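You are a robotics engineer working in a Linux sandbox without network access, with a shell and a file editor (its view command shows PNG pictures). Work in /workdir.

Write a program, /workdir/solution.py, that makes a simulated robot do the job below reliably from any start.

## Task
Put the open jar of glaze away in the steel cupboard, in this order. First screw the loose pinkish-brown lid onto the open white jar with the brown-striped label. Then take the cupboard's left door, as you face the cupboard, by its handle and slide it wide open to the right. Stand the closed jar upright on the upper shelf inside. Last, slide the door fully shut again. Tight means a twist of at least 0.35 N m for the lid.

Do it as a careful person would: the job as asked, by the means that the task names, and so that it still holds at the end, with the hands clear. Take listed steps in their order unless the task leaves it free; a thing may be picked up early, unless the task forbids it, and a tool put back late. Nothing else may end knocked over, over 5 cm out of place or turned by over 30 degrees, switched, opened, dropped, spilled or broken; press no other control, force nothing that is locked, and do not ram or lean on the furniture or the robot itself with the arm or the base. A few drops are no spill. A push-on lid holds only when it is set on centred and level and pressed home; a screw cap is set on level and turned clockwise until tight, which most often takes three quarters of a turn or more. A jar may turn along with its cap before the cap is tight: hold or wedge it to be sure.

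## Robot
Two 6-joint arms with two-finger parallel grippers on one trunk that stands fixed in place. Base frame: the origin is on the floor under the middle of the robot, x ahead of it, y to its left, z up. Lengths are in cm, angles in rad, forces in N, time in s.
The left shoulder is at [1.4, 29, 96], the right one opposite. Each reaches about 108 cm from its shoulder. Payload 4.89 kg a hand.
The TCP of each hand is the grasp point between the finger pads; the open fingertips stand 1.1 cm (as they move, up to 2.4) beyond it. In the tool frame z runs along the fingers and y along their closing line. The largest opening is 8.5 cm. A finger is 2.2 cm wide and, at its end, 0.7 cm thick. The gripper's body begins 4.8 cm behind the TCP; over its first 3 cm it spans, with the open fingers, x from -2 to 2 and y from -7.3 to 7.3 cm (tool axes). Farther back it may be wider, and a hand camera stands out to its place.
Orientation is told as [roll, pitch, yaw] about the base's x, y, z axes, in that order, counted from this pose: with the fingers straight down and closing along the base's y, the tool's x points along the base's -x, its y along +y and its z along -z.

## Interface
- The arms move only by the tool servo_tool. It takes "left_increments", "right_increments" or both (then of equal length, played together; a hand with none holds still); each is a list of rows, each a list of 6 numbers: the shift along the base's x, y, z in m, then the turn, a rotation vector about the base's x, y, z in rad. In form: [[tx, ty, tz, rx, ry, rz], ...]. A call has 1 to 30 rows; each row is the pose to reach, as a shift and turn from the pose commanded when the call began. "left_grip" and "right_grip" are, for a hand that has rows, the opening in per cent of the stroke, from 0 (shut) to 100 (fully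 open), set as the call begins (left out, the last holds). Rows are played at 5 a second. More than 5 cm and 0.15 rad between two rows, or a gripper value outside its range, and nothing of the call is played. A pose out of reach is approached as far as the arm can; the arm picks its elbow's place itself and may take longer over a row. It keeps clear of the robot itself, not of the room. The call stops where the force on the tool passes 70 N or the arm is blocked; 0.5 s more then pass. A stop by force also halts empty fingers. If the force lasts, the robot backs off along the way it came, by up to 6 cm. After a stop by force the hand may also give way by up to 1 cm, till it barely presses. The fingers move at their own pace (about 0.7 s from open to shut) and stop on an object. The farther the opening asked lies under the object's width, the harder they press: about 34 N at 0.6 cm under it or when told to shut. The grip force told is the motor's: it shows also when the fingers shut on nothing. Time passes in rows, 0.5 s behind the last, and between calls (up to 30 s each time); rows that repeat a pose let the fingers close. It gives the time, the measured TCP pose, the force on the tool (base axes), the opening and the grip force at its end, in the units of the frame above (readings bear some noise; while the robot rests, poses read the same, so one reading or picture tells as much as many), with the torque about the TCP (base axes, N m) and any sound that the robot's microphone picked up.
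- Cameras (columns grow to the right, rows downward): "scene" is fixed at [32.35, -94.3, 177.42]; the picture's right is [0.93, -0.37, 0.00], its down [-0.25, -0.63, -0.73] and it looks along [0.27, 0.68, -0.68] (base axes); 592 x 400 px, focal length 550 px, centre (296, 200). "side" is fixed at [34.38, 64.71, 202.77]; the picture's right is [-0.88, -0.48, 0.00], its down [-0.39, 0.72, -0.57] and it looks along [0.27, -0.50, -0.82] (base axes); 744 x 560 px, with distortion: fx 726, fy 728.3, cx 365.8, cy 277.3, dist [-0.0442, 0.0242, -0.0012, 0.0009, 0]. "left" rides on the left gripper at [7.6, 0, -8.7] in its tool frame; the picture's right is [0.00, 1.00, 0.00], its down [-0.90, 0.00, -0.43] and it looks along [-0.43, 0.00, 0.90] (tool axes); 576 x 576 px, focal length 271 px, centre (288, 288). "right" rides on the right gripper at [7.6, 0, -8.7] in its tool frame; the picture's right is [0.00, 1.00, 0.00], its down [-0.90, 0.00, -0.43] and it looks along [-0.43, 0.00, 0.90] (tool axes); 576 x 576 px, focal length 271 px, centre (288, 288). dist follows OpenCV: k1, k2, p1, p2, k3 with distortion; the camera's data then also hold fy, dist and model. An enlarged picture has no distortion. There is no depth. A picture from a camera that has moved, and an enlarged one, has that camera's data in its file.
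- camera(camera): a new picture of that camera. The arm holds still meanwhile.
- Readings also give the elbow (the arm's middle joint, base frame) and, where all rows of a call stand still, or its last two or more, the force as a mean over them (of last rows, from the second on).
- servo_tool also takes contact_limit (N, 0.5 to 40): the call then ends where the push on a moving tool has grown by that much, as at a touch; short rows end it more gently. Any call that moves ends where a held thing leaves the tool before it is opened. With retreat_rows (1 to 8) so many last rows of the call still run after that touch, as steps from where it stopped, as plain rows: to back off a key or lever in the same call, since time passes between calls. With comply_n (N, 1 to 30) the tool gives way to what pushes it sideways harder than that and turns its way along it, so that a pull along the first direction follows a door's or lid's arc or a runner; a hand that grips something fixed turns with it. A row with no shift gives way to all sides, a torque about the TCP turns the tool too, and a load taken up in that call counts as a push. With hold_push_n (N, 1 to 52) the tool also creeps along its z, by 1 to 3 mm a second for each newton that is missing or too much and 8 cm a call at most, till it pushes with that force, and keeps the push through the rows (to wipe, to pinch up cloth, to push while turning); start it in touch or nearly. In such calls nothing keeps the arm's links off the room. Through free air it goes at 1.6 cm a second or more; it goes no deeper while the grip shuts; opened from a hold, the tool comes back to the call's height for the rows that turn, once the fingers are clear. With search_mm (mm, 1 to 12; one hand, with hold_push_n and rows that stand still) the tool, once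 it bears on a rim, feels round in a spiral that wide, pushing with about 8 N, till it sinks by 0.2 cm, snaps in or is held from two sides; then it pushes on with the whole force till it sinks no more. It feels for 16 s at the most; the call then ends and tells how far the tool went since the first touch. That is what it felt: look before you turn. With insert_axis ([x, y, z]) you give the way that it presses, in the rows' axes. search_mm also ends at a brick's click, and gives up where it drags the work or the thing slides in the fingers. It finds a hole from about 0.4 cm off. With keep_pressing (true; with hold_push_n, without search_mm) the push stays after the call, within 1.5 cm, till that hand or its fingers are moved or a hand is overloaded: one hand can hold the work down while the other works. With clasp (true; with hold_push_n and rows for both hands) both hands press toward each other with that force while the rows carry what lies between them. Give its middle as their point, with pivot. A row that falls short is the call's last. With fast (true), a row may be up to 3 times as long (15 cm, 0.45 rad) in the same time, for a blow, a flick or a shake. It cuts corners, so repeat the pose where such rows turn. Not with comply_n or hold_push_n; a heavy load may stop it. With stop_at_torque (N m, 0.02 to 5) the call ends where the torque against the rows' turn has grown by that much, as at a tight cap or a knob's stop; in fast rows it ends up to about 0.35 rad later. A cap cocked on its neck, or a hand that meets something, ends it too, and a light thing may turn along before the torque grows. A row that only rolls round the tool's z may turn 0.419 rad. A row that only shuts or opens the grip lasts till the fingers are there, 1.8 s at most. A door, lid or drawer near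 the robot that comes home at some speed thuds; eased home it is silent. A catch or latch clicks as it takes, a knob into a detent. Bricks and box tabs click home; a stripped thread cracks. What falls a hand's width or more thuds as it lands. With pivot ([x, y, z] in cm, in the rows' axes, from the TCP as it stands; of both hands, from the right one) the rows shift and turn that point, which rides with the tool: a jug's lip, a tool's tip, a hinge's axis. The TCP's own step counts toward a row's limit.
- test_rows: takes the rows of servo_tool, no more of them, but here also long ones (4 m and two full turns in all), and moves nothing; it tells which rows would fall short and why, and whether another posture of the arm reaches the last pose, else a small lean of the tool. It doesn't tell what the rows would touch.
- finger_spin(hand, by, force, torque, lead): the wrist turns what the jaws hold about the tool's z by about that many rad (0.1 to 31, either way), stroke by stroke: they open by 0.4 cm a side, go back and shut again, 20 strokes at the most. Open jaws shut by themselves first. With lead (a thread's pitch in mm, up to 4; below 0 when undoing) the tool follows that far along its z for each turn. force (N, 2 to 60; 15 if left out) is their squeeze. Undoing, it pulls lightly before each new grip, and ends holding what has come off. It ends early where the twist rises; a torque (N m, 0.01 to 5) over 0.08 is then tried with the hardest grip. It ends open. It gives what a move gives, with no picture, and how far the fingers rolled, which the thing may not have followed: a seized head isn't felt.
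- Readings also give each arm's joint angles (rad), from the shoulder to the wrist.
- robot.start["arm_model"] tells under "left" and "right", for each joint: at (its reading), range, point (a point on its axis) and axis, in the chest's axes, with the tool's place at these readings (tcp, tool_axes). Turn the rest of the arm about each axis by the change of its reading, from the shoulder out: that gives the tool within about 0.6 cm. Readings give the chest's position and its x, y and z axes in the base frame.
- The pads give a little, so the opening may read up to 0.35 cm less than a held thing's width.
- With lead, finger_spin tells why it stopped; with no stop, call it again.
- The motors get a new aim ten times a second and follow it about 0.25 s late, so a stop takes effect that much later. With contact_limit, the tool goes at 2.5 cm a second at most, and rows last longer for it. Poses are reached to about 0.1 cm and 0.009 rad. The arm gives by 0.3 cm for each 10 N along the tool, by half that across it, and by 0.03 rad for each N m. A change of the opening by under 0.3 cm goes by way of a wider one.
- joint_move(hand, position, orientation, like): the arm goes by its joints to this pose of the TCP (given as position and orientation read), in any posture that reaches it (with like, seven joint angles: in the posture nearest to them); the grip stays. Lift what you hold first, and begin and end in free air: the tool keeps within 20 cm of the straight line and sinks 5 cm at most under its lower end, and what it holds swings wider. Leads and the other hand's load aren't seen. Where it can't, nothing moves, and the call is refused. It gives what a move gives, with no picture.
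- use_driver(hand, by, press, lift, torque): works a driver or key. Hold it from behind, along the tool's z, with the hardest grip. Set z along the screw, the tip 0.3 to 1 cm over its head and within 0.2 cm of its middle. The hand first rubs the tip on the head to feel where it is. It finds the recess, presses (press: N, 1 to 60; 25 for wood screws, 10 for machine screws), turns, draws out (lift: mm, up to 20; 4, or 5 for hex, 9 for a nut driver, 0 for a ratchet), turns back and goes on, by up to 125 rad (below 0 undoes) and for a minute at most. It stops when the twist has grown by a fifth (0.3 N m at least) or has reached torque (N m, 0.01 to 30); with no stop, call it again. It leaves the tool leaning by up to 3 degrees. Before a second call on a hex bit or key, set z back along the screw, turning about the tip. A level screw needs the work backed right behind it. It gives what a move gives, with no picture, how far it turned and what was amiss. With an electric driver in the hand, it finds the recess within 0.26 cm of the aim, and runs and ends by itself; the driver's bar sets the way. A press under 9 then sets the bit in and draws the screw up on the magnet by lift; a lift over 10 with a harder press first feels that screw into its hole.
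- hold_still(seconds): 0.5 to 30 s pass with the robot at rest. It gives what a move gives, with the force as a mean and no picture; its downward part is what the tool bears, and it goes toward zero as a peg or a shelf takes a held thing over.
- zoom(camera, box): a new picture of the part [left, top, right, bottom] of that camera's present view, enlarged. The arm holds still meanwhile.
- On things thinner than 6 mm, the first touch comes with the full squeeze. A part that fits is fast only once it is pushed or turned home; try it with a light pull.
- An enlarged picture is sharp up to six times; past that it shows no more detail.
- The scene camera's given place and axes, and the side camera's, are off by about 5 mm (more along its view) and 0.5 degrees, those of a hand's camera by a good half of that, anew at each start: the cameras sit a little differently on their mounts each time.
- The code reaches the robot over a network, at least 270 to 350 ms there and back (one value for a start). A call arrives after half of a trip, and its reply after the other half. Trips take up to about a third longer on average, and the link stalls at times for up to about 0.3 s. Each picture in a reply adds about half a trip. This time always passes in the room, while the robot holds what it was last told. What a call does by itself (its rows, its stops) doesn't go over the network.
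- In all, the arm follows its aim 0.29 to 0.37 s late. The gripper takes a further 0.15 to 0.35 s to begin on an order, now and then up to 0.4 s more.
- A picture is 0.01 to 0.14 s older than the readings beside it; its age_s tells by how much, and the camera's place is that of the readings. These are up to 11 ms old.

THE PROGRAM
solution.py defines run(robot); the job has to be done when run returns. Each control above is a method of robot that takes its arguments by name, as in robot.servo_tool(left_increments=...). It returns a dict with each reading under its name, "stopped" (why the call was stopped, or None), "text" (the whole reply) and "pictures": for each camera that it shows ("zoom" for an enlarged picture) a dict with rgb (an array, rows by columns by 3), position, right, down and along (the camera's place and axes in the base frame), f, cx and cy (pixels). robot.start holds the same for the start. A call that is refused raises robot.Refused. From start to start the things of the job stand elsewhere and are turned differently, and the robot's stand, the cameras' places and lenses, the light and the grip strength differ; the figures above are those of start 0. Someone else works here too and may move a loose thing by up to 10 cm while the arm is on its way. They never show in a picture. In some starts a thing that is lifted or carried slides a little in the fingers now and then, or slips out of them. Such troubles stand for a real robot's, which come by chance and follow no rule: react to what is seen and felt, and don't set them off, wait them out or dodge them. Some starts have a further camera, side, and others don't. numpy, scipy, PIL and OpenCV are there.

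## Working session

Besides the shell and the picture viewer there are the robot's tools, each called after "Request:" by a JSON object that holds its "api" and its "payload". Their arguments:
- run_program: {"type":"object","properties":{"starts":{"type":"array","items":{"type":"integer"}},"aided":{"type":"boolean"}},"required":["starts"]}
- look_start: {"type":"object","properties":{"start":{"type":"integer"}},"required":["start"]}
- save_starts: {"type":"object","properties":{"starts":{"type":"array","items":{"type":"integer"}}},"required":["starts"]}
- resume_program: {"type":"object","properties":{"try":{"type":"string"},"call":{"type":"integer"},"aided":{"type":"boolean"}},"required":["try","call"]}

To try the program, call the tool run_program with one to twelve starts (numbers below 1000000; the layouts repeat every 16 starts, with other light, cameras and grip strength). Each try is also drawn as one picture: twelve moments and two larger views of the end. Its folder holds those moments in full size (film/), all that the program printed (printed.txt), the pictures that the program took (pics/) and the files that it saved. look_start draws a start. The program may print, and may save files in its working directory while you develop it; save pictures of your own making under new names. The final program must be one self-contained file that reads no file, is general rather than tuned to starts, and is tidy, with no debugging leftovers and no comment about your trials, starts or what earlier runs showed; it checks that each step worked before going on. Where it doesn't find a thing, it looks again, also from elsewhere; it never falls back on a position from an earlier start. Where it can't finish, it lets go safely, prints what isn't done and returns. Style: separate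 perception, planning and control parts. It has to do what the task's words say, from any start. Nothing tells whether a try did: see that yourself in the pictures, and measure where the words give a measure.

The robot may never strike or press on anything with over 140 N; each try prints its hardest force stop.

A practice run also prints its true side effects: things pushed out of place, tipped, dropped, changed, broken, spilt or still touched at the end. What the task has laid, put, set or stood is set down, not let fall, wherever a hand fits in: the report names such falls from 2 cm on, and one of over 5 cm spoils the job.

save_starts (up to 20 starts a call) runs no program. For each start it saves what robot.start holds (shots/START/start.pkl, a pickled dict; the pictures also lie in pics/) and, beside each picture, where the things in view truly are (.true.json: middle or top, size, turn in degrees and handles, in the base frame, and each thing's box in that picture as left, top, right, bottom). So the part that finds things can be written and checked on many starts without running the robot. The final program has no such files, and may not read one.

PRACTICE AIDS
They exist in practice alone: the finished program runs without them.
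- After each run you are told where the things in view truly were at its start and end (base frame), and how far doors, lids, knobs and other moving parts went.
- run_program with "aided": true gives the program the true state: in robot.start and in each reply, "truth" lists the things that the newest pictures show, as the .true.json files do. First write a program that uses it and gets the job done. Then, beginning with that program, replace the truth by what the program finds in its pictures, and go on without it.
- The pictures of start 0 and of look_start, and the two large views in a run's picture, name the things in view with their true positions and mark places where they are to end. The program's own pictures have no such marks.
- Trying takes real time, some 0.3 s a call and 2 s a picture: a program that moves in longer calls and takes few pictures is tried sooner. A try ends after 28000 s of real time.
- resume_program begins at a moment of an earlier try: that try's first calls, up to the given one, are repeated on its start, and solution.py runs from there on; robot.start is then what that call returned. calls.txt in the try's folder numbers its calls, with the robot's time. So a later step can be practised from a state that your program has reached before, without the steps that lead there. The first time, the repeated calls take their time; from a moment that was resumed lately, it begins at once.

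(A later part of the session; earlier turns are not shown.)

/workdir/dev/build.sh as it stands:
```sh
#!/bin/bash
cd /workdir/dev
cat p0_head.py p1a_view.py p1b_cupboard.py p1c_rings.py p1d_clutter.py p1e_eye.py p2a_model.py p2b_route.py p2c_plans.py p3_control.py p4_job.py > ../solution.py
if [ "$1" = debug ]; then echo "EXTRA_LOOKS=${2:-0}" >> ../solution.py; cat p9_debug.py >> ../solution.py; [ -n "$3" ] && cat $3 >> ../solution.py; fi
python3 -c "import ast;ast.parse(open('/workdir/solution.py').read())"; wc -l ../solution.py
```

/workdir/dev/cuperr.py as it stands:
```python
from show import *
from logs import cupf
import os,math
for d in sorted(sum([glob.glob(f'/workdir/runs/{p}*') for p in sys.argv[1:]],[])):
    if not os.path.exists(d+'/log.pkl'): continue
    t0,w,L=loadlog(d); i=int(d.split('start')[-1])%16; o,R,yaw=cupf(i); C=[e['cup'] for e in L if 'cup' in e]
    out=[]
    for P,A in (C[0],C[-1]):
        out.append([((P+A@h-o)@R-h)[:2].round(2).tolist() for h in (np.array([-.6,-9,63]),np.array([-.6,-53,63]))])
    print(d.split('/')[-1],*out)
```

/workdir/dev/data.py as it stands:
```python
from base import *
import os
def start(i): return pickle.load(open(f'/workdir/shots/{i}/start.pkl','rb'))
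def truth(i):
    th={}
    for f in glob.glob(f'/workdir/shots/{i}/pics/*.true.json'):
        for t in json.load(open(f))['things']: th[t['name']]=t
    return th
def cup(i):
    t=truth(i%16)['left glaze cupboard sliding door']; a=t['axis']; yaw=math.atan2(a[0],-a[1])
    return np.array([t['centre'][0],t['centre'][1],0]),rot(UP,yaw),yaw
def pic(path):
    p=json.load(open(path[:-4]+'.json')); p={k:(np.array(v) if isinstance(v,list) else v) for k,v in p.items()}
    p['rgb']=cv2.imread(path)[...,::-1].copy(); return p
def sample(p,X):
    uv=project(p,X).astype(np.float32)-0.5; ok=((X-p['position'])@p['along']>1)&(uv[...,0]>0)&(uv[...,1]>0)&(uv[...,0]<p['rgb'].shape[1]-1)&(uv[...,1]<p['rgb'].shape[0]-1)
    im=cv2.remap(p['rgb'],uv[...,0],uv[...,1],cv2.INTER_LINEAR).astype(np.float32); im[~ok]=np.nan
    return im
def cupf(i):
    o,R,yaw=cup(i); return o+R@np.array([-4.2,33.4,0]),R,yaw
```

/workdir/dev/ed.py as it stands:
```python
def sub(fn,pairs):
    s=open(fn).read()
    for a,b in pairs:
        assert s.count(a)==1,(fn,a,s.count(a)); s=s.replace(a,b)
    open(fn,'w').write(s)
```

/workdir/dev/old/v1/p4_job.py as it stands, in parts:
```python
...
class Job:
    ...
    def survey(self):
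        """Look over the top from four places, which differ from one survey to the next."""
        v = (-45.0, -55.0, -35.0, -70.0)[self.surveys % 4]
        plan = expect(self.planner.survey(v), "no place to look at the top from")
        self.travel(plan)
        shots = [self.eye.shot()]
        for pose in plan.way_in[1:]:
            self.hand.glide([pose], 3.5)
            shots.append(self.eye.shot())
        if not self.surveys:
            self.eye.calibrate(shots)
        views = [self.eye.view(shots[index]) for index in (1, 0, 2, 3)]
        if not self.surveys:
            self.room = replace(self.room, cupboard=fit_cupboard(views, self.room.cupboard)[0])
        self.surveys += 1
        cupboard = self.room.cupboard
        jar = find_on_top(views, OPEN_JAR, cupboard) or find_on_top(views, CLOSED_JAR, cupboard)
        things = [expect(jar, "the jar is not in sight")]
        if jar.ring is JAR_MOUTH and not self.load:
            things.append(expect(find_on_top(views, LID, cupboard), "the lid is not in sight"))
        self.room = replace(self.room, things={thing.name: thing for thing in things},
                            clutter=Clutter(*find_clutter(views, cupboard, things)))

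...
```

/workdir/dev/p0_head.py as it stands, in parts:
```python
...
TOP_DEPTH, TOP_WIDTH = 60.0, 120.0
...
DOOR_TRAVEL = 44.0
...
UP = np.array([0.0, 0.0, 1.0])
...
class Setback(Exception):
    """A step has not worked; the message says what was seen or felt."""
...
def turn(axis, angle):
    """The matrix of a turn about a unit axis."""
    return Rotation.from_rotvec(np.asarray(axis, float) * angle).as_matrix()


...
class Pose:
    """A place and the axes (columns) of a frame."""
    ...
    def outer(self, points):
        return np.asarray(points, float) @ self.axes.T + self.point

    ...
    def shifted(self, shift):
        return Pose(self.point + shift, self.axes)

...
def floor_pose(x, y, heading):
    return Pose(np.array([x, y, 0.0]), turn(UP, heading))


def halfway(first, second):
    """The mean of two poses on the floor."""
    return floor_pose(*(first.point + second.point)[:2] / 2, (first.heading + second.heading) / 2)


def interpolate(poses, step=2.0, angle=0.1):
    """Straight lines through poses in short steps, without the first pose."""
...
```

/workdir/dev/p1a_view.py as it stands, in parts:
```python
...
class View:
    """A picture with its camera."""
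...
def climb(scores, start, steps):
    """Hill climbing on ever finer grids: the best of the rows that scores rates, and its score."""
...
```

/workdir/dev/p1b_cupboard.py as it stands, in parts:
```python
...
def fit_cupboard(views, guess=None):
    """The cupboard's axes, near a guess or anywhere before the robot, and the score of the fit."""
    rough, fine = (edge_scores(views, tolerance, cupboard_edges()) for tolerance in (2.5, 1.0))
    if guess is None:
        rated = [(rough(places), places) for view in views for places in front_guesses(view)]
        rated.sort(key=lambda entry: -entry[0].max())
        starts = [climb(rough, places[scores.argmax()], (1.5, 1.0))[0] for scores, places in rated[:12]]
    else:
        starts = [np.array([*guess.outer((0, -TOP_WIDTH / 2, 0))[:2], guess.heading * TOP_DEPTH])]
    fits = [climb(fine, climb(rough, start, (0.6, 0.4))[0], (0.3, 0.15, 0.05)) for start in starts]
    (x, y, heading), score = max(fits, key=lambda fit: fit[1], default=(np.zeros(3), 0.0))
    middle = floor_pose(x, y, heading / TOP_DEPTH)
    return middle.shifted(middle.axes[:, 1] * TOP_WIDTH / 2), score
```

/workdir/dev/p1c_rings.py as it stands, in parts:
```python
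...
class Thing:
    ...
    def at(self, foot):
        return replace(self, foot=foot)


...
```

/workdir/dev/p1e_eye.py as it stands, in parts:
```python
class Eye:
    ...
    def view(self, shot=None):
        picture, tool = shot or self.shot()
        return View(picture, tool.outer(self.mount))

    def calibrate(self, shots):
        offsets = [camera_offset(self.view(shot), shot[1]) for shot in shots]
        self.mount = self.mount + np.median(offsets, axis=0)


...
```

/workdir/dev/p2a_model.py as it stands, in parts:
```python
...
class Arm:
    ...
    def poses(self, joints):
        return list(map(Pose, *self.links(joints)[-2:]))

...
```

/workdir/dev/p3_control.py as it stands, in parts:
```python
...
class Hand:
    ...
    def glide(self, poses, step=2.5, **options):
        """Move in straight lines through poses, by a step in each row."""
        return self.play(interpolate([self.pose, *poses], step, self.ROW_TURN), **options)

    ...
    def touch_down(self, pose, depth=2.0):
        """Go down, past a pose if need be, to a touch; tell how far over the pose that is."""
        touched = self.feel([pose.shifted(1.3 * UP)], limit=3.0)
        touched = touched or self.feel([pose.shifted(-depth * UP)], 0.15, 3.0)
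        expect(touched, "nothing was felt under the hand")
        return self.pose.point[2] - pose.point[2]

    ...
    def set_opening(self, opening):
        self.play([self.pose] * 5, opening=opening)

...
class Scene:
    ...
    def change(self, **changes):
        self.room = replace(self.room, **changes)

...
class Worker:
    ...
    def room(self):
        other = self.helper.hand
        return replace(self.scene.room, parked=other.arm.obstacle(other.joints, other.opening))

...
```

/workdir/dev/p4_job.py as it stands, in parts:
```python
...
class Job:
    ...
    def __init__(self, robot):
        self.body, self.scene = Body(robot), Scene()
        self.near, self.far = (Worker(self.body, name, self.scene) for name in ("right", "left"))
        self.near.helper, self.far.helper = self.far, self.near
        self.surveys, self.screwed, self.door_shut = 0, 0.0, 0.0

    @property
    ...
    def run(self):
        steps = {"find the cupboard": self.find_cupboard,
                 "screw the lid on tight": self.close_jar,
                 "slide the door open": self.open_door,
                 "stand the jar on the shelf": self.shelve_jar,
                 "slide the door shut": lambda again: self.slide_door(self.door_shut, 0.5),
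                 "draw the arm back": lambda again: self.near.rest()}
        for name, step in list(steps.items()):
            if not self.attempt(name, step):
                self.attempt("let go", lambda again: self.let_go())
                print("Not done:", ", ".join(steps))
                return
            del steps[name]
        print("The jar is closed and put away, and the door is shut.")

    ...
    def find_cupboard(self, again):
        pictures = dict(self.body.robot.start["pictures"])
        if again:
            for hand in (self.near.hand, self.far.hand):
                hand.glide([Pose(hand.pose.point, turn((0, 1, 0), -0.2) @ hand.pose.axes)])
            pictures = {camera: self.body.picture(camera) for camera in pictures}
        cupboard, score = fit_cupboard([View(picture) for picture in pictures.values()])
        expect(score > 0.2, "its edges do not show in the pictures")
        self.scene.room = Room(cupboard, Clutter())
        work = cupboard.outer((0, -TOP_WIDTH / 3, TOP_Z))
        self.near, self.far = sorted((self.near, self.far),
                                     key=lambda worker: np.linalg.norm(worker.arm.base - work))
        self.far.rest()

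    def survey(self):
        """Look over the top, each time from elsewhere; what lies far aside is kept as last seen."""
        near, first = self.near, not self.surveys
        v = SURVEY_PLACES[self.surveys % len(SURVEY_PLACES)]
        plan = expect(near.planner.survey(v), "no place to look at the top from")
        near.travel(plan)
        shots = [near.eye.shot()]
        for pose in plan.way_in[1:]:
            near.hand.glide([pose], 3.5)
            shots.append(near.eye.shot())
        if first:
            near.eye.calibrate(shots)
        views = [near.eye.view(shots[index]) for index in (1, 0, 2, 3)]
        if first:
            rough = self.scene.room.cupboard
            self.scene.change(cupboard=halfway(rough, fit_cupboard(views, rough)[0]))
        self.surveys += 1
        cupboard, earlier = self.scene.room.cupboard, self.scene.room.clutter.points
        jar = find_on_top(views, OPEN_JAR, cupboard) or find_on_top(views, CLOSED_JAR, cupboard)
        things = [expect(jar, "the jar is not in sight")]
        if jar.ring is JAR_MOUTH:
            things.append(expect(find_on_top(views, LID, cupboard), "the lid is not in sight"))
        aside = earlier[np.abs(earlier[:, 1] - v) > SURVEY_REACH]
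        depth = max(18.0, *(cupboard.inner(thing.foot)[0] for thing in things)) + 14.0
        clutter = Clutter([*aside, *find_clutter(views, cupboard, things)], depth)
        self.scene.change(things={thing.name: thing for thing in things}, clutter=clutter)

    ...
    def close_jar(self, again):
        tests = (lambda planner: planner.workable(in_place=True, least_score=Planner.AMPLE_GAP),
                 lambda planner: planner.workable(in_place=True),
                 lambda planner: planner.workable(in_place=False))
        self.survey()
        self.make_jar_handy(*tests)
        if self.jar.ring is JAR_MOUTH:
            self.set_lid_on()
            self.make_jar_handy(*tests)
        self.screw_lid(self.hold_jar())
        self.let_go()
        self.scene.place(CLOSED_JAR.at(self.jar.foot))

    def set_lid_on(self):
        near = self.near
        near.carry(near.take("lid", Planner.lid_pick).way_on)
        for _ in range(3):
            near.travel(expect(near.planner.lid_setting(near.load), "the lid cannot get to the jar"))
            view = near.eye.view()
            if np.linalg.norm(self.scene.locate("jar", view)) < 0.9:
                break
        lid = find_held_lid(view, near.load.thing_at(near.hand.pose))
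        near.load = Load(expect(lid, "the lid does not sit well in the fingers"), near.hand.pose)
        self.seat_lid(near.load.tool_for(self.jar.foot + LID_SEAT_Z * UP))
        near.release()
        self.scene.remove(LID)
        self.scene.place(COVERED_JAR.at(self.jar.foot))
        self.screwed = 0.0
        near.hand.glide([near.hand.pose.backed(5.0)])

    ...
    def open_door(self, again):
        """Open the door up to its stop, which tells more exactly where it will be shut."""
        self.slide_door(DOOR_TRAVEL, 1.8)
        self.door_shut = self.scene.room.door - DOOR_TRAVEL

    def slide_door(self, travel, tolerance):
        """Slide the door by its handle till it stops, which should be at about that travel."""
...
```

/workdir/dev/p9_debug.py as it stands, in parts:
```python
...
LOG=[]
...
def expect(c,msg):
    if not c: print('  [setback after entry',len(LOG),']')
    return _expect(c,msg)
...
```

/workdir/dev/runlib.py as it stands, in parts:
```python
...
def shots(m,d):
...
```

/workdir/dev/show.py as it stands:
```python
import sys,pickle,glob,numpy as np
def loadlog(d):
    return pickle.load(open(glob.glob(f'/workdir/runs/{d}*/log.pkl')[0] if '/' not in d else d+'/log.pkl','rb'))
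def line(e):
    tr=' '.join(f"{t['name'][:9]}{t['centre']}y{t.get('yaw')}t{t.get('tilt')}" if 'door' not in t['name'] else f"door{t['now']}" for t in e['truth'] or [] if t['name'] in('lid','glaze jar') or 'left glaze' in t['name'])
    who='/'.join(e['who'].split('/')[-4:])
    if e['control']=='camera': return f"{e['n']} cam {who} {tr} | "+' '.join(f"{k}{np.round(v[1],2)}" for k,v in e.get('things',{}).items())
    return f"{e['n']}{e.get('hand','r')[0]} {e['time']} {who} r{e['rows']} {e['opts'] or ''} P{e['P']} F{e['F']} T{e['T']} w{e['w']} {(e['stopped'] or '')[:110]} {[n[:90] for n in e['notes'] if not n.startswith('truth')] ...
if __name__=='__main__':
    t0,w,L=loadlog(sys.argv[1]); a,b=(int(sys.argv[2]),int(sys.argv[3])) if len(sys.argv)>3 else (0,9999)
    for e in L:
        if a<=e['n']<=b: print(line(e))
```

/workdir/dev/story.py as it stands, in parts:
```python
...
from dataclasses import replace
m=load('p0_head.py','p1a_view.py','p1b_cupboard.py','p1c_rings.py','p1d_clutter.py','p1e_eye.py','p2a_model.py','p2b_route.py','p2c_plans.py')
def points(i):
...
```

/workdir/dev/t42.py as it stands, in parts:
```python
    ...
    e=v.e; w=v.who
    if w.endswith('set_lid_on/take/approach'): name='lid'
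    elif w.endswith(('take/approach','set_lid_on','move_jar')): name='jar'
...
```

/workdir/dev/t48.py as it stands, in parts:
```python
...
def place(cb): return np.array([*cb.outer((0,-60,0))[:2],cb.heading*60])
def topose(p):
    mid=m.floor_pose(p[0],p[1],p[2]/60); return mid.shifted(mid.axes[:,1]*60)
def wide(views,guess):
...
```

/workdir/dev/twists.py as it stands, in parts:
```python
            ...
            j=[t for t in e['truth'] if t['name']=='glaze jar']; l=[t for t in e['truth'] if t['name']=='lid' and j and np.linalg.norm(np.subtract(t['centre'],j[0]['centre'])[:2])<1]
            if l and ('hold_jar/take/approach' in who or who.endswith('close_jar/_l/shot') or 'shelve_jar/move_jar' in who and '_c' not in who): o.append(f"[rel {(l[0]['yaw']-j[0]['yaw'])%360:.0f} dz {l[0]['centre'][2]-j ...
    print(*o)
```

```bash
cd /workdir/dev; mkdir -p old/v3; cp p*.py old/v3/; cat > /tmp/e1.py <<'EOF'
import sys; sys.path.insert(0,'/workdir/dev')
from ed import sub
sub('p0_head.py',[('''def halfway(first, second):
    """The mean of two poses on the floor."""
    return floor_pose(*(first.point + second.point)[:2] / 2, (first.heading + second.heading) / 2)


''','')])
sub('p1b_cupboard.py',[('''        starts = [climb(rough, places[scores.argmax()], (1.5, 1.0))[0] for scores, places in rated[:12]]
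    else:
        starts = [np.array([*guess.outer((0, -TOP_WIDTH / 2, 0))[:2], guess.heading * TOP_DEPTH])]
    fits = [climb(fine, climb(rough, start, (0.6, 0.4))[0], (0.3, 0.15, 0.05)) for start in starts]
''','''        starts = [climb(rough, places[scores.argmax()], (1.5, 1.0, 0.6, 0.4))[0]
                  for scores, places in rated[:12]]
    else:
        shifts = 0.5 * np.array(list(itertools.product(range(-8, 9), range(-8, 9), range(-3, 4))))
        places = shifts + (*guess.outer((0, -TOP_WIDTH / 2, 0))[:2], guess.heading * TOP_DEPTH)
        starts = places[np.argsort(-rough(places))[:12]]
    fits = [climb(fine, start, (0.3, 0.15, 0.05)) for start in starts]
''')])
sub('p4_job.py',[('''        self.surveys, self.screwed, self.door_shut = 0, 0.0, 0.0
''','''        self.cupboard_views = []
        self.surveys, self.screwed, self.door_shut = 0, 0.0, 0.0
'''),
('''        cupboard, score = fit_cupboard([View(picture) for picture in pictures.values()])
''','''        self.cupboard_views = [View(picture) for picture in pictures.values()]
        cupboard, score = fit_cupboard(self.cupboard_views)
'''),
('''        near, first = self.near, not self.surveys
''','''        near, room = self.near, self.scene.room
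'''),
('''        if first:
            near.eye.calibrate(shots)
        views = [near.eye.view(shots[index]) for index in (1, 0, 2, 3)]
        if first:
            rough = self.scene.room.cupboard
            self.scene.change(cupboard=halfway(rough, fit_cupboard(views, rough)[0]))
        self.surveys += 1
        cupboard, earlier = self.scene.room.cupboard, self.scene.room.clutter.points
''','''        if not self.surveys:
            near.eye.calibrate(shots)
        self.surveys += 1
        views = [near.eye.view(shots[index]) for index in (1, 0, 2, 3)]
        if not room.door:
            self.cupboard_views += views
            self.scene.change(cupboard=fit_cupboard(self.cupboard_views, room.cupboard)[0])
        cupboard, earlier = self.scene.room.cupboard, room.clutter.points
'''),
('''        self.slide_door(DOOR_TRAVEL, 1.8)
''','''        if again and not self.scene.room.door:
            self.survey()
        self.slide_door(DOOR_TRAVEL, 1.8)
''')])
EOF
python3 /tmp/e1.py; grep -n "floor_pose" p*.py; cat ed.py; cat x_probe.py | head -20
```

```text
p0_head.py:116:def floor_pose(x, y, heading):
p1b_cupboard.py:69:    middle = floor_pose(x, y, heading / TOP_DEPTH)
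def sub(fn,pairs):
    s=open(fn).read()
    for a,b in pairs:
        assert s.count(a)==1,(fn,a,s.count(a)); s=s.replace(a,b)
    open(fn,'w').write(s)

def run(robot):
    global JOB
    JOB=job=Job(robot); job.find_cupboard(False); h=job.hand; arm=h.arm
    job.travel(job.planner.survey(-45.0))
    q0=h.joints; P0=h.pose; rng=np.random.default_rng(1); out=[]
    far=Room(floor_pose(500,0,0),Clutter(),parked=job.room.parked)
    t0=_time.time()
    while len(out)<700 and _time.time()-t0<900:
        q=np.array([rng.uniform(-0.6,1.5),rng.uniform(-0.4,1.4),rng.uniform(0.8,2.7),rng.uniform(0.5,4.6),rng.uniform(0.5,3.0),rng.uniform(-3,3)])
        if not arm.allows(q): continue
        line=np.linspace(q0,q,31)[1:]
        if not arm.allows(line): continue
        c,r=arm.balls(line,8.5)
        own=np.minimum(ball_gap(c[:,WRIST_BALLS],r[WRIST_BALLS],c[:,UPPER_BALLS],r[UPPER_BALLS]),ball_gap(c[:,HAND_BALLS],r[HAND_BALLS],c[:,FOREARM_BALLS],r[FOREARM_BALLS]))
        stand=(box_distance(c,(-13,-57,73),(17,57,80))-r).min(1)
        if min(own.min(),stand.min())>2.5 and rng.random()>0.02: continue
        rows=[[*(p.point-P0.point)/100,*turn_between(P0.axes,p.axes)] for p in arm.poses(line)]
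        try: text=robot.test_rows(**{h.name+'_increments':np.array(rows).tolist()})['text']
        except robot.Refused as e: text='refused '+str(e)
```

```bash
cd /workdir/dev; cat > /tmp/e2.py <<'EOF'
import sys; sys.path.insert(0,'/workdir/dev')
from ed import sub
sub('p0_head.py',[('''def floor_pose(x, y, heading):
    return Pose(np.array([x, y, 0.0]), turn(UP, heading))


''','')])
sub('p1b_cupboard.py',[("    middle = floor_pose(x, y, heading / TOP_DEPTH)\n","    middle = Pose(np.array([x, y, 0.0]), turn(UP, heading / TOP_DEPTH))\n")])
EOF
python3 /tmp/e2.py; sed -i 's/mid=m.floor_pose(p\[0\],p\[1\],p\[2\]\/60)/mid=m.Pose(np.array([p[0],p[1],0]),m.turn(m.UP,p[2]\/60))/' t48.py
cat > x_inject_body.py <<'EOF'

_run0=run
def once(cls,name,wrapper):
    orig=getattr(cls,name)
    def f(*a,**k):
        setattr(cls,name,orig); print('  [inject at',name,'after entry',len(LOG),']'); return wrapper(orig,*a,**k)
    setattr(cls,name,f); return orig
def fake(name,du,dv):
    room=JOB.scene.room; t=room.things[name]; JOB.scene.place(t.at(t.foot+room.cupboard.axes@(du,dv,0)))
def run(robot):
    key=round(float(robot.start['pictures']['scene']['position'][0]),2)
    todo=INJECT.get(key,()); print('injections',todo)
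    for what,*arg in todo:
        if what=='jar0': once(Job,'survey',lambda o,s,arg=arg:(o(s),fake('jar',*arg)))
        if what=='lid0': once(Job,'set_lid_on',lambda o,s,arg=arg:(fake('lid',*arg),o(s)))
        if what=='jar1': once(Job,'set_lid_on',lambda o,s,arg=arg:(fake('jar',*arg),o(s)))
        if what=='jar2': once(Job,'hold_jar',lambda o,s,arg=arg:(fake('jar',*arg),o(s))[1])
        if what=='jar3': once(Job,'shelve_jar',lambda o,s,again,arg=arg:(fake('jar',*arg),o(s,again)))
        if what=='shelf':
            def w(o,s,again):
                def bad(o2,sc,name,view):
                    raise Setback('injected')
                def rel(o2,wk):
                    o2(wk); once(Scene,'locate',bad)
                once(Worker,'release',rel); o(s,again)
            once(Job,'shelve_jar',w)
        if what=='cock':
            def w(o,s,seat,arg=arg):
                seat=seat.shifted(np.array([*arg,0])); s.near.hand.glide([seat.shifted(2.5*UP)],1.5); print('touch',s.near.hand.touch_down(seat))
            once(Job,'seat_lid',w)
        if what=='rim': once(Job,'seat_lid',lambda o,s,seat,arg=arg:o(s,seat.shifted(np.array([*arg,0]))))
        if what=='liddrop':
            def w(o,s):
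                def c(o2,wk,poses):
                    o2(wk,poses[:1]); wk.hand.set_opening(7.5); wk.hand.set_opening(0); o2(wk,poses[1:])
                once(Worker,'carry',c); o(s)
            once(Job,'set_lid_on',w)
        if what=='cup':
            def w(o,s,again,arg=arg):
                cb=s.scene.room.cupboard; s.scene.change(cupboard=cb.shifted(cb.axes@(*arg,0))); o(s,again)
            once(Job,'open_door',w)
    _run0(robot)
EOF
cat > mkinject.py <<'EOF'
from data import start
import sys
spec=eval(sys.argv[1])
d={round(float(start(i)['pictures']['scene']['position'][0]),2):v for i,v in spec.items()}; assert len(d)==len(spec)
open('x_inject.py','w').write(f'\nINJECT={d}\n'+open('x_inject_body.py').read())
EOF
python3 mkinject.py "{21:[('jar0',6,5),('shelf',)],48:[('lid0',-5,6),('jar2',5,-6)],130:[('jar1',-5,-5),('jar3',6,6)],52:[('cock',0.5,0.0)],41:[('rim',1.6,0.3),('cup',0,2.4)],22:[('liddrop',),('jar3',-3,9)]}"; ./build.sh debug 1 x_inject.py
```

```text
1694 ../solution.py
```

Request:
{"api": "run_program", "payload": {"starts": [21,48,130,52,41,22], "aided": true}}

```text
start 21: the program ran to its end; ended at 411 s after 203 calls; force stops 0; side effects: none; picture: runs/029_start21/film.png
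truly, at the start (base frame, cm): glaze jar middle [74.0, -16.0, 95.6], turned -13.0 degrees; left glaze cupboard sliding door middle [74.2, -3.4, 52.8], slid to 0.0 (shut 0.0, open 44.0)
truly, at the end (base frame, cm): glaze jar middle [87.4, -0.2, 60.1], turned -15.0 degrees; left glaze cupboard sliding door middle [74.2, -3.4, 52.8], slid to -0.0 (shut 0.0, open 44.0)
truly, parts that move: left glaze cupboard sliding door slides from 0 (shut) to 440 (open) mm: 0 at the start, 0 to 440 on the way, -0 at the end; right glaze cupboard sliding door slides from 0 (shut) to 440 (open) mm: 0 at the start, 0 to 0 on the way, 0 at the end
injections [('jar0', 6, 5), ('shelf',)]
  [inject at survey after entry 1 ]
  [inject at shelve_jar after entry 100 ]
  [inject at release after entry 124 ]
  [inject at locate after entry 127 ]
Could not stand the jar on the shelf: injected.
  [inject at shelve_jar after entry 129 ]
  [inject at release after entry 140 ]
The jar is closed and put away, and the door is shut.

start 48: the program ran to its end; ended at 520 s after 261 calls; force stops 0; side effects: none; picture: runs/029_start48/film.png
truly, at the start (base frame, cm): glaze jar middle [86.5, -14.9, 95.6], turned 158.0 degrees; left glaze cupboard sliding door middle [74.2, -3.4, 52.8], slid to 0.0 (shut 0.0, open 44.0)
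truly, at the end (base frame, cm): glaze jar middle [87.6, -0.3, 60.1], turned -115.0 degrees; left glaze cupboard sliding door middle [74.2, -3.4, 52.8], slid to 0.0 (shut 0.0, open 44.0)
truly, parts that move: left glaze cupboard sliding door slides from 0 (shut) to 440 (open) mm: 0 at the start, 0 to 440 on the way, 0 at the end; right glaze cupboard sliding door slides from 0 (shut) to 440 (open) mm: 0 at the start, 0 to 0 on the way, 0 at the end
injections [('lid0', -5, 6), ('jar2', 5, -6)]
  [inject at set_lid_on after entry 26 ]
  [setback after entry 26 ]
Could not screw the lid on tight: the arm cannot get at the lid.
  [inject at hold_jar after entry 67 ]
  [setback after entry 131 ]
Could not stand the jar on the shelf: the jar has slipped in the fingers.
The jar is closed and put away, and the door is shut.

start 130: the program ran to its end; ended at 498 s after 221 calls; force stops 0; side effects: none; picture: runs/029_start130/film.png
truly, at the start (base frame, cm): glaze jar middle [63.7, 88.6, 95.6], turned 62.0 degrees; left glaze cupboard sliding door middle [47.8, 78.3, 52.8], slid to 0.0 (shut 0.0, open 44.0)
truly, at the end (base frame, cm): glaze jar middle [54.9, 90.7, 60.1], turned 78.0 degrees; left glaze cupboard sliding door middle [47.8, 78.3, 52.8], slid to 0.0 (shut 0.0, open 44.0)
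truly, parts that move: left glaze cupboard sliding door slides from 0 (shut) to 440 (open) mm: 0 at the start, 0 to 440 on the way, 0 at the end; right glaze cupboard sliding door slides from 0 (shut) to 440 (open) mm: 0 at the start, 0 to 0 on the way, 0 at the end
injections [('jar1', -5, -5), ('jar3', 6, 6)]
  [inject at set_lid_on after entry 27 ]
  [inject at shelve_jar after entry 118 ]
The jar is closed and put away, and the door is shut.

start 52: the program ran to its end; ended at 848 s after 576 calls; force stops 0; side effects: none; picture: runs/029_start52/film.png
truly, at the start (base frame, cm): glaze jar middle [80.6, -18.3, 95.6], turned 40.0 degrees; left glaze cupboard sliding door middle [79.2, -8.4, 52.8], slid to 0.0 (shut 0.0, open 44.0); lid middle [92.0, -32.0, 90.7], turned 180.0 degrees
truly, at the end (base frame, cm): glaze jar middle [80.7, -17.9, 95.6], turned 39.0 degrees; left glaze cupboard sliding door middle [79.2, -8.4, 52.8], slid to 0.0 (shut 0.0, open 44.0); lid middle [80.4, -30.8, 90.7], turned 161.0 degrees; lid middle [108.0, -13.6, 100.9], turned -90.0 degrees; kiln wash jar middle [108.0, -13.6, 95.6], turned -90.0 degrees; half kiln shelf middle [92.0, -68.0, 91.1], turned -90.0 degrees; rinsing bowl middle [91.0, 7.0, 93.6], turned 180.0 degrees; wooden spoon middle [111.0, -58.0, 90.8], turned -90.0 degrees
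truly, parts that move: left glaze cupboard sliding door slides from 0 (shut) to 440 (open) mm: 0 at the start, 0 to 0 on the way, 0 at the end
injections [('cock', 0.5, 0.0)]
  [inject at seat_lid after entry 23 ]
touch 0.8530158131799226
  [setback after entry 71 ]
Could not screw the lid on tight: the fingers shut to 3.12 cm, not on the lid.
Could not screw the lid on tight: the lid keeps landing on the rim.
Could not screw the lid on tight: the lid keeps landing on the rim.
Could not screw the lid on tight: the lid keeps landing on the rim.
Could not screw the lid on tight: the lid keeps landing on the rim.
Could not screw the lid on tight: the lid keeps landing on the rim.
Not done: screw the lid on tight, slide the door open, stand the jar on the shelf, slide the door shut, draw the arm back

start 41: the program ran to its end; ended at 579 s after 300 calls; force stops 0; side effects: none; picture: runs/029_start41/film.png
truly, at the start (base frame, cm): glaze jar middle [85.0, -13.3, 95.6], turned -164.0 degrees; left glaze cupboard sliding door middle [74.2, -8.4, 52.8], slid to 0.0 (shut 0.0, open 44.0)
truly, at the end (base frame, cm): glaze jar middle [87.7, -0.2, 60.1], turned -159.0 degrees; left glaze cupboard sliding door middle [74.2, -8.4, 52.8], slid to -0.0 (shut 0.0, open 44.0)
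truly, parts that move: left glaze cupboard sliding door slides from 0 (shut) to 440 (open) mm: 0 at the start, 0 to 440 on the way, -0 at the end; right glaze cupboard sliding door slides from 0 (shut) to 440 (open) mm: 0 at the start, 0 to 0 on the way, 0 at the end
injections [('rim', 1.6, 0.3), ('cup', 0, 2.4)]
  [inject at seat_lid after entry 39 ]
Could not screw the lid on tight: the lid keeps landing on the rim.
  [inject at open_door after entry 146 ]
  [setback after entry 149 ]
Could not slide the door open: the hand met something on its way to the handle.
  [inject at open_door after entry 151 ]
The jar is closed and put away, and the door is shut.

start 22: the program ran to its end; ended at 431 s after 215 calls; force stops 0; side effects: none; picture: runs/029_start22/film.png
truly, at the start (base frame, cm): glaze jar middle [78.0, -8.1, 95.6], turned -3.0 degrees; left glaze cupboard sliding door middle [74.2, -8.4, 52.8], slid to 0.0 (shut 0.0, open 44.0)
truly, at the end (base frame, cm): glaze jar middle [87.5, -0.4, 60.1], turned 11.0 degrees; left glaze cupboard sliding door middle [74.2, -8.4, 52.8], slid to -0.0 (shut 0.0, open 44.0)
truly, parts that move: left glaze cupboard sliding door slides from 0 (shut) to 440 (open) mm: 0 at the start, 0 to 440 on the way, -0 at the end; right glaze cupboard sliding door slides from 0 (shut) to 440 (open) mm: 0 at the start, 0 to 0 on the way, 0 at the end
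injections [('liddrop',), ('jar3', -3, 9)]
  [inject at set_lid_on after entry 9 ]
  [inject at carry after entry 16 ]
  [setback after entry 21 ]
Could not screw the lid on tight: stopped in row 3 (right hand): the held thing left the tool; the commanded pose is now the measured one.
  [inject at shelve_jar after entry 103 ]
Could not stand the jar on the shelf: the arms cannot work with the jar anywhere on the top.
  [inject at shelve_jar after entry 104 ]
The jar is closed and put away, and the door is shut.
```

```bash
cd /workdir/dev; python3 cuperr.py 029; python3 show.py 029_start52 1 150 | cut -c1-260 | sed -e 's/stopped in row/STOP/; s/: the force on the tool changed.*//; s/close_jar\///; s/set_lid_on\///' | grep -v "follow" | sed -n '1,30p;62,135p'
```

```text
029_start130 [[1.09, -0.15], [1.99, -0.14]] [[0.37, 0.23], [0.25, 0.23]]
029_start21 [[-0.72, -2.94], [-0.78, -2.94]] [[-0.07, -0.14], [-0.13, -0.14]]
029_start22 [[-0.26, -0.64], [-0.23, -0.64]] [[0.04, -0.39], [0.12, -0.39]]
029_start41 [[1.02, -0.49], [0.78, -0.49]] [[-0.37, 0.01], [-0.33, 0.01]]
029_start48 [[1.81, -0.36], [1.49, -0.35]] [[-0.34, -0.01], [-0.45, -0.01]]
029_start52 [[1.03, -0.73], [0.68, -0.73]] [[-0.3, -0.59], [-0.27, -0.59]]
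3 cam survey glaze jar[80.6, -18.3, 95.6]y40.0t0 door0.0 lid[92.0, -32.0, 90.7]y180.0t0 | 
4r 12.2 survey/servo r6  P[72.76, -20.74, 129.01] F[0.8, 0.5, 0.2] T[-0.02, -0.05, 0.01] w8.53  
5 cam survey glaze jar[80.6, -18.3, 95.6]y40.0t0 door0.0 lid[92.0, -32.0, 90.7]y180.0t0 | 
6r 15.2 survey/servo r6  P[71.73, -6.63, 127.2] F[-0.1, 1.0, -0.1] T[0.02, -0.01, 0.02] w8.53  
7 cam survey glaze jar[80.6, -18.3, 95.6]y40.0t0 door0.0 | 
8r 18.1 survey/servo r6  P[80.01, -17.65, 119.95] F[0.2, 0.6, -0.4] T[0.02, 0.0, -0.02] w8.53  
9 cam survey glaze jar[80.6, -18.3, 95.6]y40.0t0 door0.0 lid[108.0, -13.6, 100.9]y-90.0t0 lid[92.0, -32.0, 90.7]y180.0t0 | 
12r 37.6 approach/travel/set_opening/servo r6 {'right_grip': 92.35294117647058} P[88.23, -33.48, 107.06] F[0.4, 0.8, -0.4] T[-0.04, 0.0, 0.0] w7.92  
13 cam take/approach glaze jar[80.6, -18.3, 95.6]y40.0t0 door0.0 lid[92.0, -32.0, 90.7]y180.0t0 lid[108.0, -13.6, 100.9]y-90.0t0 | jar[ 80.46 -18.57  90.  ] lid[ 92.11 -32.34  90.  ]
14r 40.8 take/approach/servo r7  P[91.11, -32.07, 95.56] F[0.3, -0.7, 0.9] T[0.01, -0.01, -0.01] w7.92  
15 cam take/approach glaze jar[80.6, -18.3, 95.6]y40.0t0 door0.0 lid[92.0, -32.0, 90.7]y180.0t0 lid[108.0, -13.6, 100.9]y-90.0t0 | jar[ 80.46 -18.57  90.  ] lid[ 92.04 -31.87  90.  ]
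16r 44.1 take/approach/feel/servo r9 {'contact_limit': 5.0} P[91.92, -31.99, 92.27] F[-0.3, 0.0, -0.9] T[-0.02, -0.01, -0.02] w7.92  
17r 46.8 take/grip/set_opening/servo r6 {'right_grip': 0.0} P[91.91, -32.0, 92.27] F[0.9, 0.6, 0.7] T[0.01, -0.02, 0.02] w6.47  
18r 48.5 _c/carry/servo r2  P[91.97, -31.92, 93.16] F[-0.4, 0.6, -0.5] T[-0.01, 0.0, 0.01] w6.47  
19 cam _c glaze jar[80.6, -18.3, 95.6]y40.0t0 door0.0 lid[92.0, -31.9, 91.7]y180.0t0 lid[108.0, -13.6, 100.9]y-90.0t0 | jar[ 80.46 -18.57  90.  ]
20r 52.0 _c/carry/servo r9  P[88.19, -33.01, 107.26] F[0.4, 1.5, -0.5] T[-0.02, 0.01, 0.01] w6.47  
21 cam _c glaze jar[80.6, -18.3, 95.6]y40.0t0 door0.0 lid[88.3, -33.0, 105.7]y179.0t0 lid[108.0, -13.6, 100.9]y-90.0t0 | jar[ 80.46 -18.57  90.  ]
23 cam set_lid_on glaze jar[80.6, -18.3, 95.6]y40.0t0 door0.0 lid[75.9, -21.5, 105.5]y-163.0t0 lid[108.0, -13.6, 100.9]y-90.0t0 | jar[ 80.46 -18.57  90.  ]
24r 58.4 f/w/servo r6  P[81.15, -18.23, 105.36] F[0.1, 0.8, -0.5] T[0.02, 0.02, 0.02] w6.47  
25r 60.1 w/touch_down/feel/servo r4 {'contact_limit': 3.0} P[81.14, -18.25, 104.15] F[-0.3, 0.1, -0.5] T[0.01, 0.03, 0.01] w6.47  
26r 62.4 w/touch_down/feel/servo r24 {'contact_limit': 3.0} P[81.03, -18.28, 103.59] F[-0.2, 0.2, 1.1] T[-0.02, 0.02, 0.02] w6.47 STOP 7 (right hand)
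27r 65.1 release/set_opening/servo r6 {'right_grip': 92.35294117647058} P[81.03, -18.28, 103.59] F[0.1, -0.8, 0.2] T[0.01, 0.02, 0.03] w7.84  
28r 67.1 servo r4  P[80.07, -18.89, 108.34] F[0.2, 0.1, 0.0] T[-0.03, 0.01, -0.01] w7.84  
33 cam hold_jar/take/approach glaze jar[80.6, -18.3, 95.6]y40.0t0 door0.0 lid[81.2, -18.2, 101.6]y-163.0t18 lid[108.0, -13.6, 100.9]y-90.0t0 | jar[ 80.63 -18.27  90.  ]
34l 94.2 take/approach/feel/servo r18 {'contact_limit': 5.0} P[81.01, -18.07, 94.51] F[0.3, -0.3, 0.2] T[-0.01, 0.0, -0.01] w8.52  
35l 96.7 take/grip/set_opening/servo r6 {'left_grip': 0.0} P[80.98, -18.09, 94.54] F[-0.5, 0.3, 0.3] T[-0.02, 0.02, -0.04] w7.37  
37r 101.4 screw_lid/reach_lid/set_opening/servo r6 {'right_grip': 54.11764705882353} P[81.32, -18.15, 106.63] F[0.1, 0.0, -0.4] T[0.01, 0.04, 0.0] w4.65  
38r 103.1 reach_lid/touch_down/feel/servo r4 {'contact_limit': 3.0} P[81.39, -18.19, 105.44] F[-0.5, -0.1, -0.4] T[0.06, -0.01, -0.03] w4.65  
39r 105.1 reach_lid/touch_down/feel/servo r28 {'contact_limit': 3.0} P[81.36, -18.13, 105.01] F[0.0, 0.8, 0.2] T[-0.01, 0.02, 0.04] w4.65 STOP 6 (right hand)
40r 106.7 screw_lid/reach_lid/servo r2  P[81.37, -18.14, 105.68] F[-0.3, 1.1, 0.4] T[0.01, 0.04, 0.01] w4.65  
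72r 167.6 let_go/release/set_opening/servo r6 {'right_grip': 92.35294117647058} P[81.7, -18.4, 104.38] F[0.7, 0.5, 0.2] T[0.02, 0.03, -0.01] w7.9  
73r 169.7 let_go/let_go/_back_off/servo r4  P[81.47, -18.07, 107.52] F[-0.7, 0.2, 0.8] T[-0.02, -0.02, 0.01] w7.9  
74l 172.2 let_go/release/set_opening/servo r6 {'left_grip': 100.0} P[81.03, -17.92, 94.59] F[0.4, 0.5, 0.5] T[0.03, 0.03, -0.04] w8.5  
75l 174.9 let_go/let_go/_back_off/servo r7  P[73.5, -16.66, 97.04] F[0.1, -0.3, 1.0] T[-0.03, 0.0, 0.0] w8.5  
78 cam _l glaze jar[80.7, -17.9, 95.6]y39.0t0 door0.0 lid[80.3, -31.8, 90.7]y158.0t180 lid[108.0, -13.6, 100.9]y-90.0t0 | jar[ 81.41 -18.03  90.  ]
80r 191.8 survey/travel/set_opening/servo r6 {'right_grip': 100.0} P[71.71, -44.38, 128.07] F[-0.1, 0.3, 0.8] T[0.02, 0.01, 0.02] w8.48  
81 cam survey glaze jar[80.7, -17.9, 95.6]y39.0t0 door0.0 lid[80.3, -31.8, 90.7]y158.0t180 | jar[ 81.41 -18.03  90.  ]
82r 194.6 survey/servo r5  P[71.8, -30.85, 129.25] F[0.2, -0.3, 0.1] T[0.04, 0.02, 0.0] w8.48  
83 cam survey glaze jar[80.7, -17.9, 95.6]y39.0t0 door0.0 lid[80.3, -31.8, 90.7]y158.0t180 | jar[ 81.41 -18.03  90.  ]
84r 197.5 survey/servo r6  P[70.72, -16.01, 126.7] F[0.0, -0.1, 0.1] T[-0.03, 0.01, -0.02] w8.48  
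85 cam survey glaze jar[80.7, -17.9, 95.6]y39.0t0 door0.0 lid[80.3, -31.8, 90.7]y158.0t180 | jar[ 81.41 -18.03  90.  ]
86r 200.4 survey/servo r6  P[78.66, -27.43, 120.05] F[-0.7, 0.5, -0.5] T[-0.01, -0.02, -0.02] w8.48  
87 cam survey glaze jar[80.7, -17.9, 95.6]y39.0t0 door0.0 lid[80.3, -31.8, 90.7]y158.0t180 lid[108.0, -13.6, 100.9]y-90.0t0 | jar[ 81.41 -18.03  90.  ]
90r 219.7 approach/travel/set_opening/servo r6 {'right_grip': 92.35294117647058} P[80.4, -32.18, 107.05] F[0.0, -0.2, -0.3] T[0.0, 0.01, 0.0] w7.9  
91 cam take/approach glaze jar[80.7, -17.9, 95.6]y39.0t0 door0.0 lid[80.3, -31.8, 90.7]y158.0t180 lid[108.0, -13.6, 100.9]y-90.0t0 | jar[ 80.6  -18.22  90.  ] lid[ 80.4  -32.07  90.  ]
92r 222.9 take/approach/servo r7  P[80.35, -31.54, 95.59] F[-0.2, -0.8, 0.2] T[0.0, 0.02, 0.01] w7.9  
93 cam take/approach glaze jar[80.7, -17.9, 95.6]y39.0t0 door0.0 lid[80.3, -31.8, 90.7]y158.0t180 lid[108.0, -13.6, 100.9]y-90.0t0 | jar[ 80.6  -18.22  90.  ] lid[ 80.31 -31.58  90.  ]
94r 226.2 take/approach/feel/servo r9 {'contact_limit': 5.0} P[80.61, -31.71, 91.97] F[1.0, -0.7, 0.0] T[0.01, -0.03, -0.01] w7.9  
95r 228.9 take/grip/set_opening/servo r6 {'right_grip': 0.0} P[80.61, -31.71, 92.02] F[-0.4, 0.0, 0.0] T[0.0, -0.04, 0.01] w6.51  
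96r 230.6 _c/carry/servo r2  P[80.56, -31.66, 93.05] F[-0.1, 1.0, 0.4] T[-0.01, 0.01, 0.02] w6.51  
97 cam _c glaze jar[80.7, -17.9, 95.6]y39.0t0 door0.0 lid[80.2, -31.8, 91.8]y158.0t180 lid[108.0, -13.6, 100.9]y-90.0t0 | jar[ 80.6  -18.22  90.  ]
98r 234.1 _c/carry/servo r9  P[80.63, -31.75, 107.16] F[-0.4, -1.1, -0.8] T[-0.04, 0.01, -0.03] w6.51  
99 cam _c glaze jar[80.7, -17.9, 95.6]y39.0t0 door0.0 lid[80.3, -31.8, 105.9]y159.0t179 lid[108.0, -13.6, 100.9]y-90.0t0 | jar[ 80.6  -18.22  90.  ]
101 cam set_lid_on glaze jar[80.7, -17.9, 95.6]y39.0t0 door0.0 lid[76.9, -20.3, 105.7]y175.0t179 lid[108.0, -13.6, 100.9]y-90.0t0 | jar[ 80.6  -18.22  90.  ]
102r 240.0 seat_lid/servo r5  P[81.16, -17.76, 105.11] F[1.2, 0.0, 0.4] T[-0.01, 0.0, 0.03] w6.51  
103r 241.7 seat_lid/touch_down/feel/servo r4 {'contact_limit': 3.0} P[81.11, -17.62, 103.92] F[0.4, -1.3, 0.1] T[0.01, 0.0, 0.02] w6.51  
104r 243.8 seat_lid/touch_down/feel/servo r24 {'contact_limit': 3.0} P[81.18, -17.7, 103.31] F[0.1, 0.3, 0.0] T[-0.02, 0.0, -0.01] w6.51 STOP 7 (right hand)
105r 245.5 seat_lid/servo r2  P[81.25, -17.63, 103.3] F[-0.2, -1.3, 2.7] T[-0.09, 0.04, 0.03] w6.51  
106r 247.2 seat_lid/servo r2  P[81.23, -17.61, 103.78] F[0.0, 0.9, 0.5] T[0.0, 0.0, 0.0] w6.51  
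107r 248.5 seat_lid/touch_down/feel/servo r2 {'contact_limit': 3.0} P[81.13, -17.77, 103.85] F[-0.4, -0.1, -0.8] T[-0.01, 0.0, 0.01] w6.51  
108r 250.7 seat_lid/touch_down/feel/servo r23 {'contact_limit': 3.0} P[81.08, -17.66, 103.3] F[0.1, 0.7, 0.7] T[-0.04, 0.0, -0.03] w6.51 STOP 7 (right hand)
109r 252.3 seat_lid/servo r2  P[81.07, -17.66, 103.28] F[0.4, 0.1, 3.5] T[-0.07, 0.02, -0.01] w6.51  
110r 254.0 seat_lid/servo r2  P[81.07, -17.64, 103.72] F[0.8, -0.5, 0.1] T[0.02, -0.04, -0.02] w6.51  
111r 255.4 seat_lid/touch_down/feel/servo r2 {'contact_limit': 3.0} P[81.18, -17.83, 103.85] F[-0.1, 0.4, -0.1] T[0.02, -0.01, -0.04] w6.51  
112r 257.5 seat_lid/touch_down/feel/servo r23 {'contact_limit': 3.0} P[81.12, -17.82, 103.31] F[0.4, 0.4, 0.0] T[0.01, 0.05, -0.04] w6.51 STOP 6 (right hand)
113r 259.1 seat_lid/servo r2  P[81.12, -17.83, 103.3] F[-0.2, -0.1, 4.7] T[-0.11, 0.07, 0.03] w6.51  
114r 260.8 seat_lid/servo r2  P[81.04, -17.89, 103.7] F[0.7, -0.1, 0.3] T[-0.01, -0.01, 0.01] w6.51  
115r 262.1 seat_lid/touch_down/feel/servo r2 {'contact_limit': 3.0} P[81.12, -17.83, 103.88] F[-0.8, 0.6, -0.1] T[-0.02, 0.01, 0.01] w6.51  
116r 264.2 seat_lid/touch_down/feel/servo r23 {'contact_limit': 3.0} P[81.17, -17.79, 103.31] F[-0.5, 0.0, 0.6] T[-0.02, 0.01, -0.01] w6.51 STOP 6 (right hand)
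117r 265.9 seat_lid/servo r2  P[81.17, -17.79, 103.3] F[-0.5, 0.2, 2.4] T[-0.08, 0.03, 0.01] w6.51  
118r 267.5 seat_lid/servo r2  P[81.2, -17.8, 103.71] F[-0.1, -0.4, -0.3] T[0.0, -0.01, -0.01] w6.51  
119r 268.8 seat_lid/touch_down/feel/servo r2 {'contact_limit': 3.0} P[81.06, -17.95, 103.89] F[0.2, -0.5, -0.5] T[0.01, 0.03, 0.0] w6.51  
120r 271.1 seat_lid/touch_down/feel/servo r24 {'contact_limit': 3.0} P[80.97, -17.96, 103.3] F[-0.6, 0.9, 0.1] T[-0.01, -0.01, 0.03] w6.51 STOP 7 (right hand)
121r 272.8 seat_lid/servo r2  P[80.97, -17.96, 103.29] F[-0.7, -0.6, 3.4] T[-0.09, 0.05, 0.0] w6.51  
122r 274.4 seat_lid/servo r2  P[80.98, -17.9, 103.77] F[-0.8, 0.2, -0.1] T[0.0, -0.02, 0.0] w6.51  
123r 275.8 seat_lid/touch_down/feel/servo r2 {'contact_limit': 3.0} P[80.95, -18.08, 103.87] F[-0.1, 0.0, -0.3] T[-0.06, -0.03, 0.02] w6.51  
124r 277.8 seat_lid/touch_down/feel/servo r23 {'contact_limit': 3.0} P[80.97, -18.09, 103.3] F[0.3, -0.1, 0.5] T[-0.02, 0.02, 0.0] w6.51 STOP 6 (right hand)
125r 279.5 seat_lid/servo r2  P[80.93, -18.13, 103.29] F[0.4, 0.3, 4.0] T[-0.06, 0.09, 0.04] w6.51  
126r 281.1 seat_lid/servo r2  P[80.87, -18.08, 103.71] F[-0.9, 0.7, 0.1] T[-0.01, 0.02, 0.02] w6.51  
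127r 282.4 seat_lid/touch_down/feel/servo r2 {'contact_limit': 3.0} P[80.86, -18.08, 103.92] F[0.0, 0.2, 0.3] T[-0.01, -0.01, 0.0] w6.51  
128r 284.6 seat_lid/touch_down/feel/servo r24 {'contact_limit': 3.0} P[80.9, -18.1, 103.3] F[-0.2, -0.6, 0.5] T[-0.01, -0.01, 0.0] w6.51 STOP 7 (right hand)
129r 286.2 seat_lid/servo r2  P[80.84, -18.06, 103.29] F[1.0, -0.3, 2.1] T[-0.07, 0.02, 0.06] w6.51  
130r 287.9 seat_lid/servo r2  P[80.82, -18.06, 103.69] F[-0.6, 0.3, -0.3] T[-0.03, 0.0, 0.02] w6.51  
131r 289.2 seat_lid/touch_down/feel/servo r2 {'contact_limit': 3.0} P[80.95, -18.18, 103.96] F[0.0, -0.4, -0.3] T[0.03, 0.02, 0.01] w6.51  
132r 291.4 seat_lid/touch_down/feel/servo r24 {'contact_limit': 3.0} P[80.99, -18.18, 103.31] F[0.2, 0.4, 0.8] T[0.0, -0.01, 0.02] w6.51 STOP 7 (right hand)
133r 293.0 seat_lid/servo r2  P[80.98, -18.18, 103.29] F[0.2, 0.4, 3.9] T[-0.08, 0.05, 0.02] w6.51  
134r 294.7 seat_lid/servo r2  P[80.96, -18.18, 103.71] F[-0.5, -0.9, 0.0] T[-0.01, 0.03, -0.02] w6.51  
135r 296.7 seat_lid/servo r4  P[80.81, -18.28, 106.58] F[1.2, 0.4, -0.3] T[0.0, -0.04, 0.02] w6.51  
136r 302.0 _l/let_go/let_go/servo r20  P[80.66, -31.82, 94.45] F[-0.4, -0.2, 0.4] T[-0.01, 0.0, -0.03] w6.51  
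137r 303.7 let_go/touch_down/feel/servo r4 {'contact_limit': 3.0} P[80.53, -31.64, 93.4] F[0.0, -0.1, -1.1] T[-0.02, -0.02, 0.01] w6.51  
138r 307.1 let_go/touch_down/feel/servo r24 {'contact_limit': 3.0} P[80.55, -31.58, 91.98] F[-0.3, -0.1, 0.4] T[-0.03, 0.05, 0.03] w6.51 STOP 13 (right hand)
139r 309.7 let_go/release/set_opening/servo r6 {'right_grip': 92.35294117647058} P[80.49, -31.66, 91.98] F[0.0, 1.0, -0.5] T[0.02, -0.01, 0.0] w7.82  
140r 312.4 let_go/let_go/_back_off/servo r7  P[80.52, -31.65, 100.02] F[0.3, 0.2, 0.2] T[-0.04, 0.01, 0.0] w7.82  
141 cam _l glaze jar[80.7, -17.9, 95.6]y39.0t0 door0.0 lid[80.2, -31.7, 90.7]y158.0t180 lid[108.0, -13.6, 100.9]y-90.0t0 | jar[ 80.8  -17.83  90.  ] lid[ 80.05 -31.75  90.  ]
144r 324.4 survey/travel/set_opening/servo r6 {'right_grip': 100.0} P[71.6, -24.55, 128.01] F[1.1, 0.1, 0.0] T[-0.02, -0.02, 0.01] w8.53  
145 cam survey glaze jar[80.7, -17.9, 95.6]y39.0t0 door0.0 lid[80.2, -31.7, 90.7]y158.0t180 | jar[ 80.8  -17.83  90.  ] lid[ 80.05 -31.75  90.  ]
146r 327.1 survey/servo r5  P[71.67, -10.74, 129.12] F[-0.1, -0.4, -0.2] T[0.02, 0.0, 0.03] w8.53  
147 cam survey glaze jar[80.7, -17.9, 95.6]y39.0t0 door0.0 lid[80.2, -31.7, 90.7]y158.0t180 | jar[ 80.8  -17.83  90.  ] lid[ 80.05 -31.75  90.  ]
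148r 330.1 survey/servo r6  P[71.0, 3.39, 126.89] F[-0.9, 0.0, 0.0] T[0.02, 0.01, -0.01] w8.53  
149 cam survey glaze jar[80.7, -17.9, 95.6]y39.0t0 door0.0 | jar[ 80.8  -17.83  90.  ] lid[ 80.05 -31.75  90.  ]
150r 333.0 survey/servo r6  P[78.59, -7.78, 119.95] F[0.2, 0.6, -0.7] T[0.01, -0.02, -0.02] w8.53  
```

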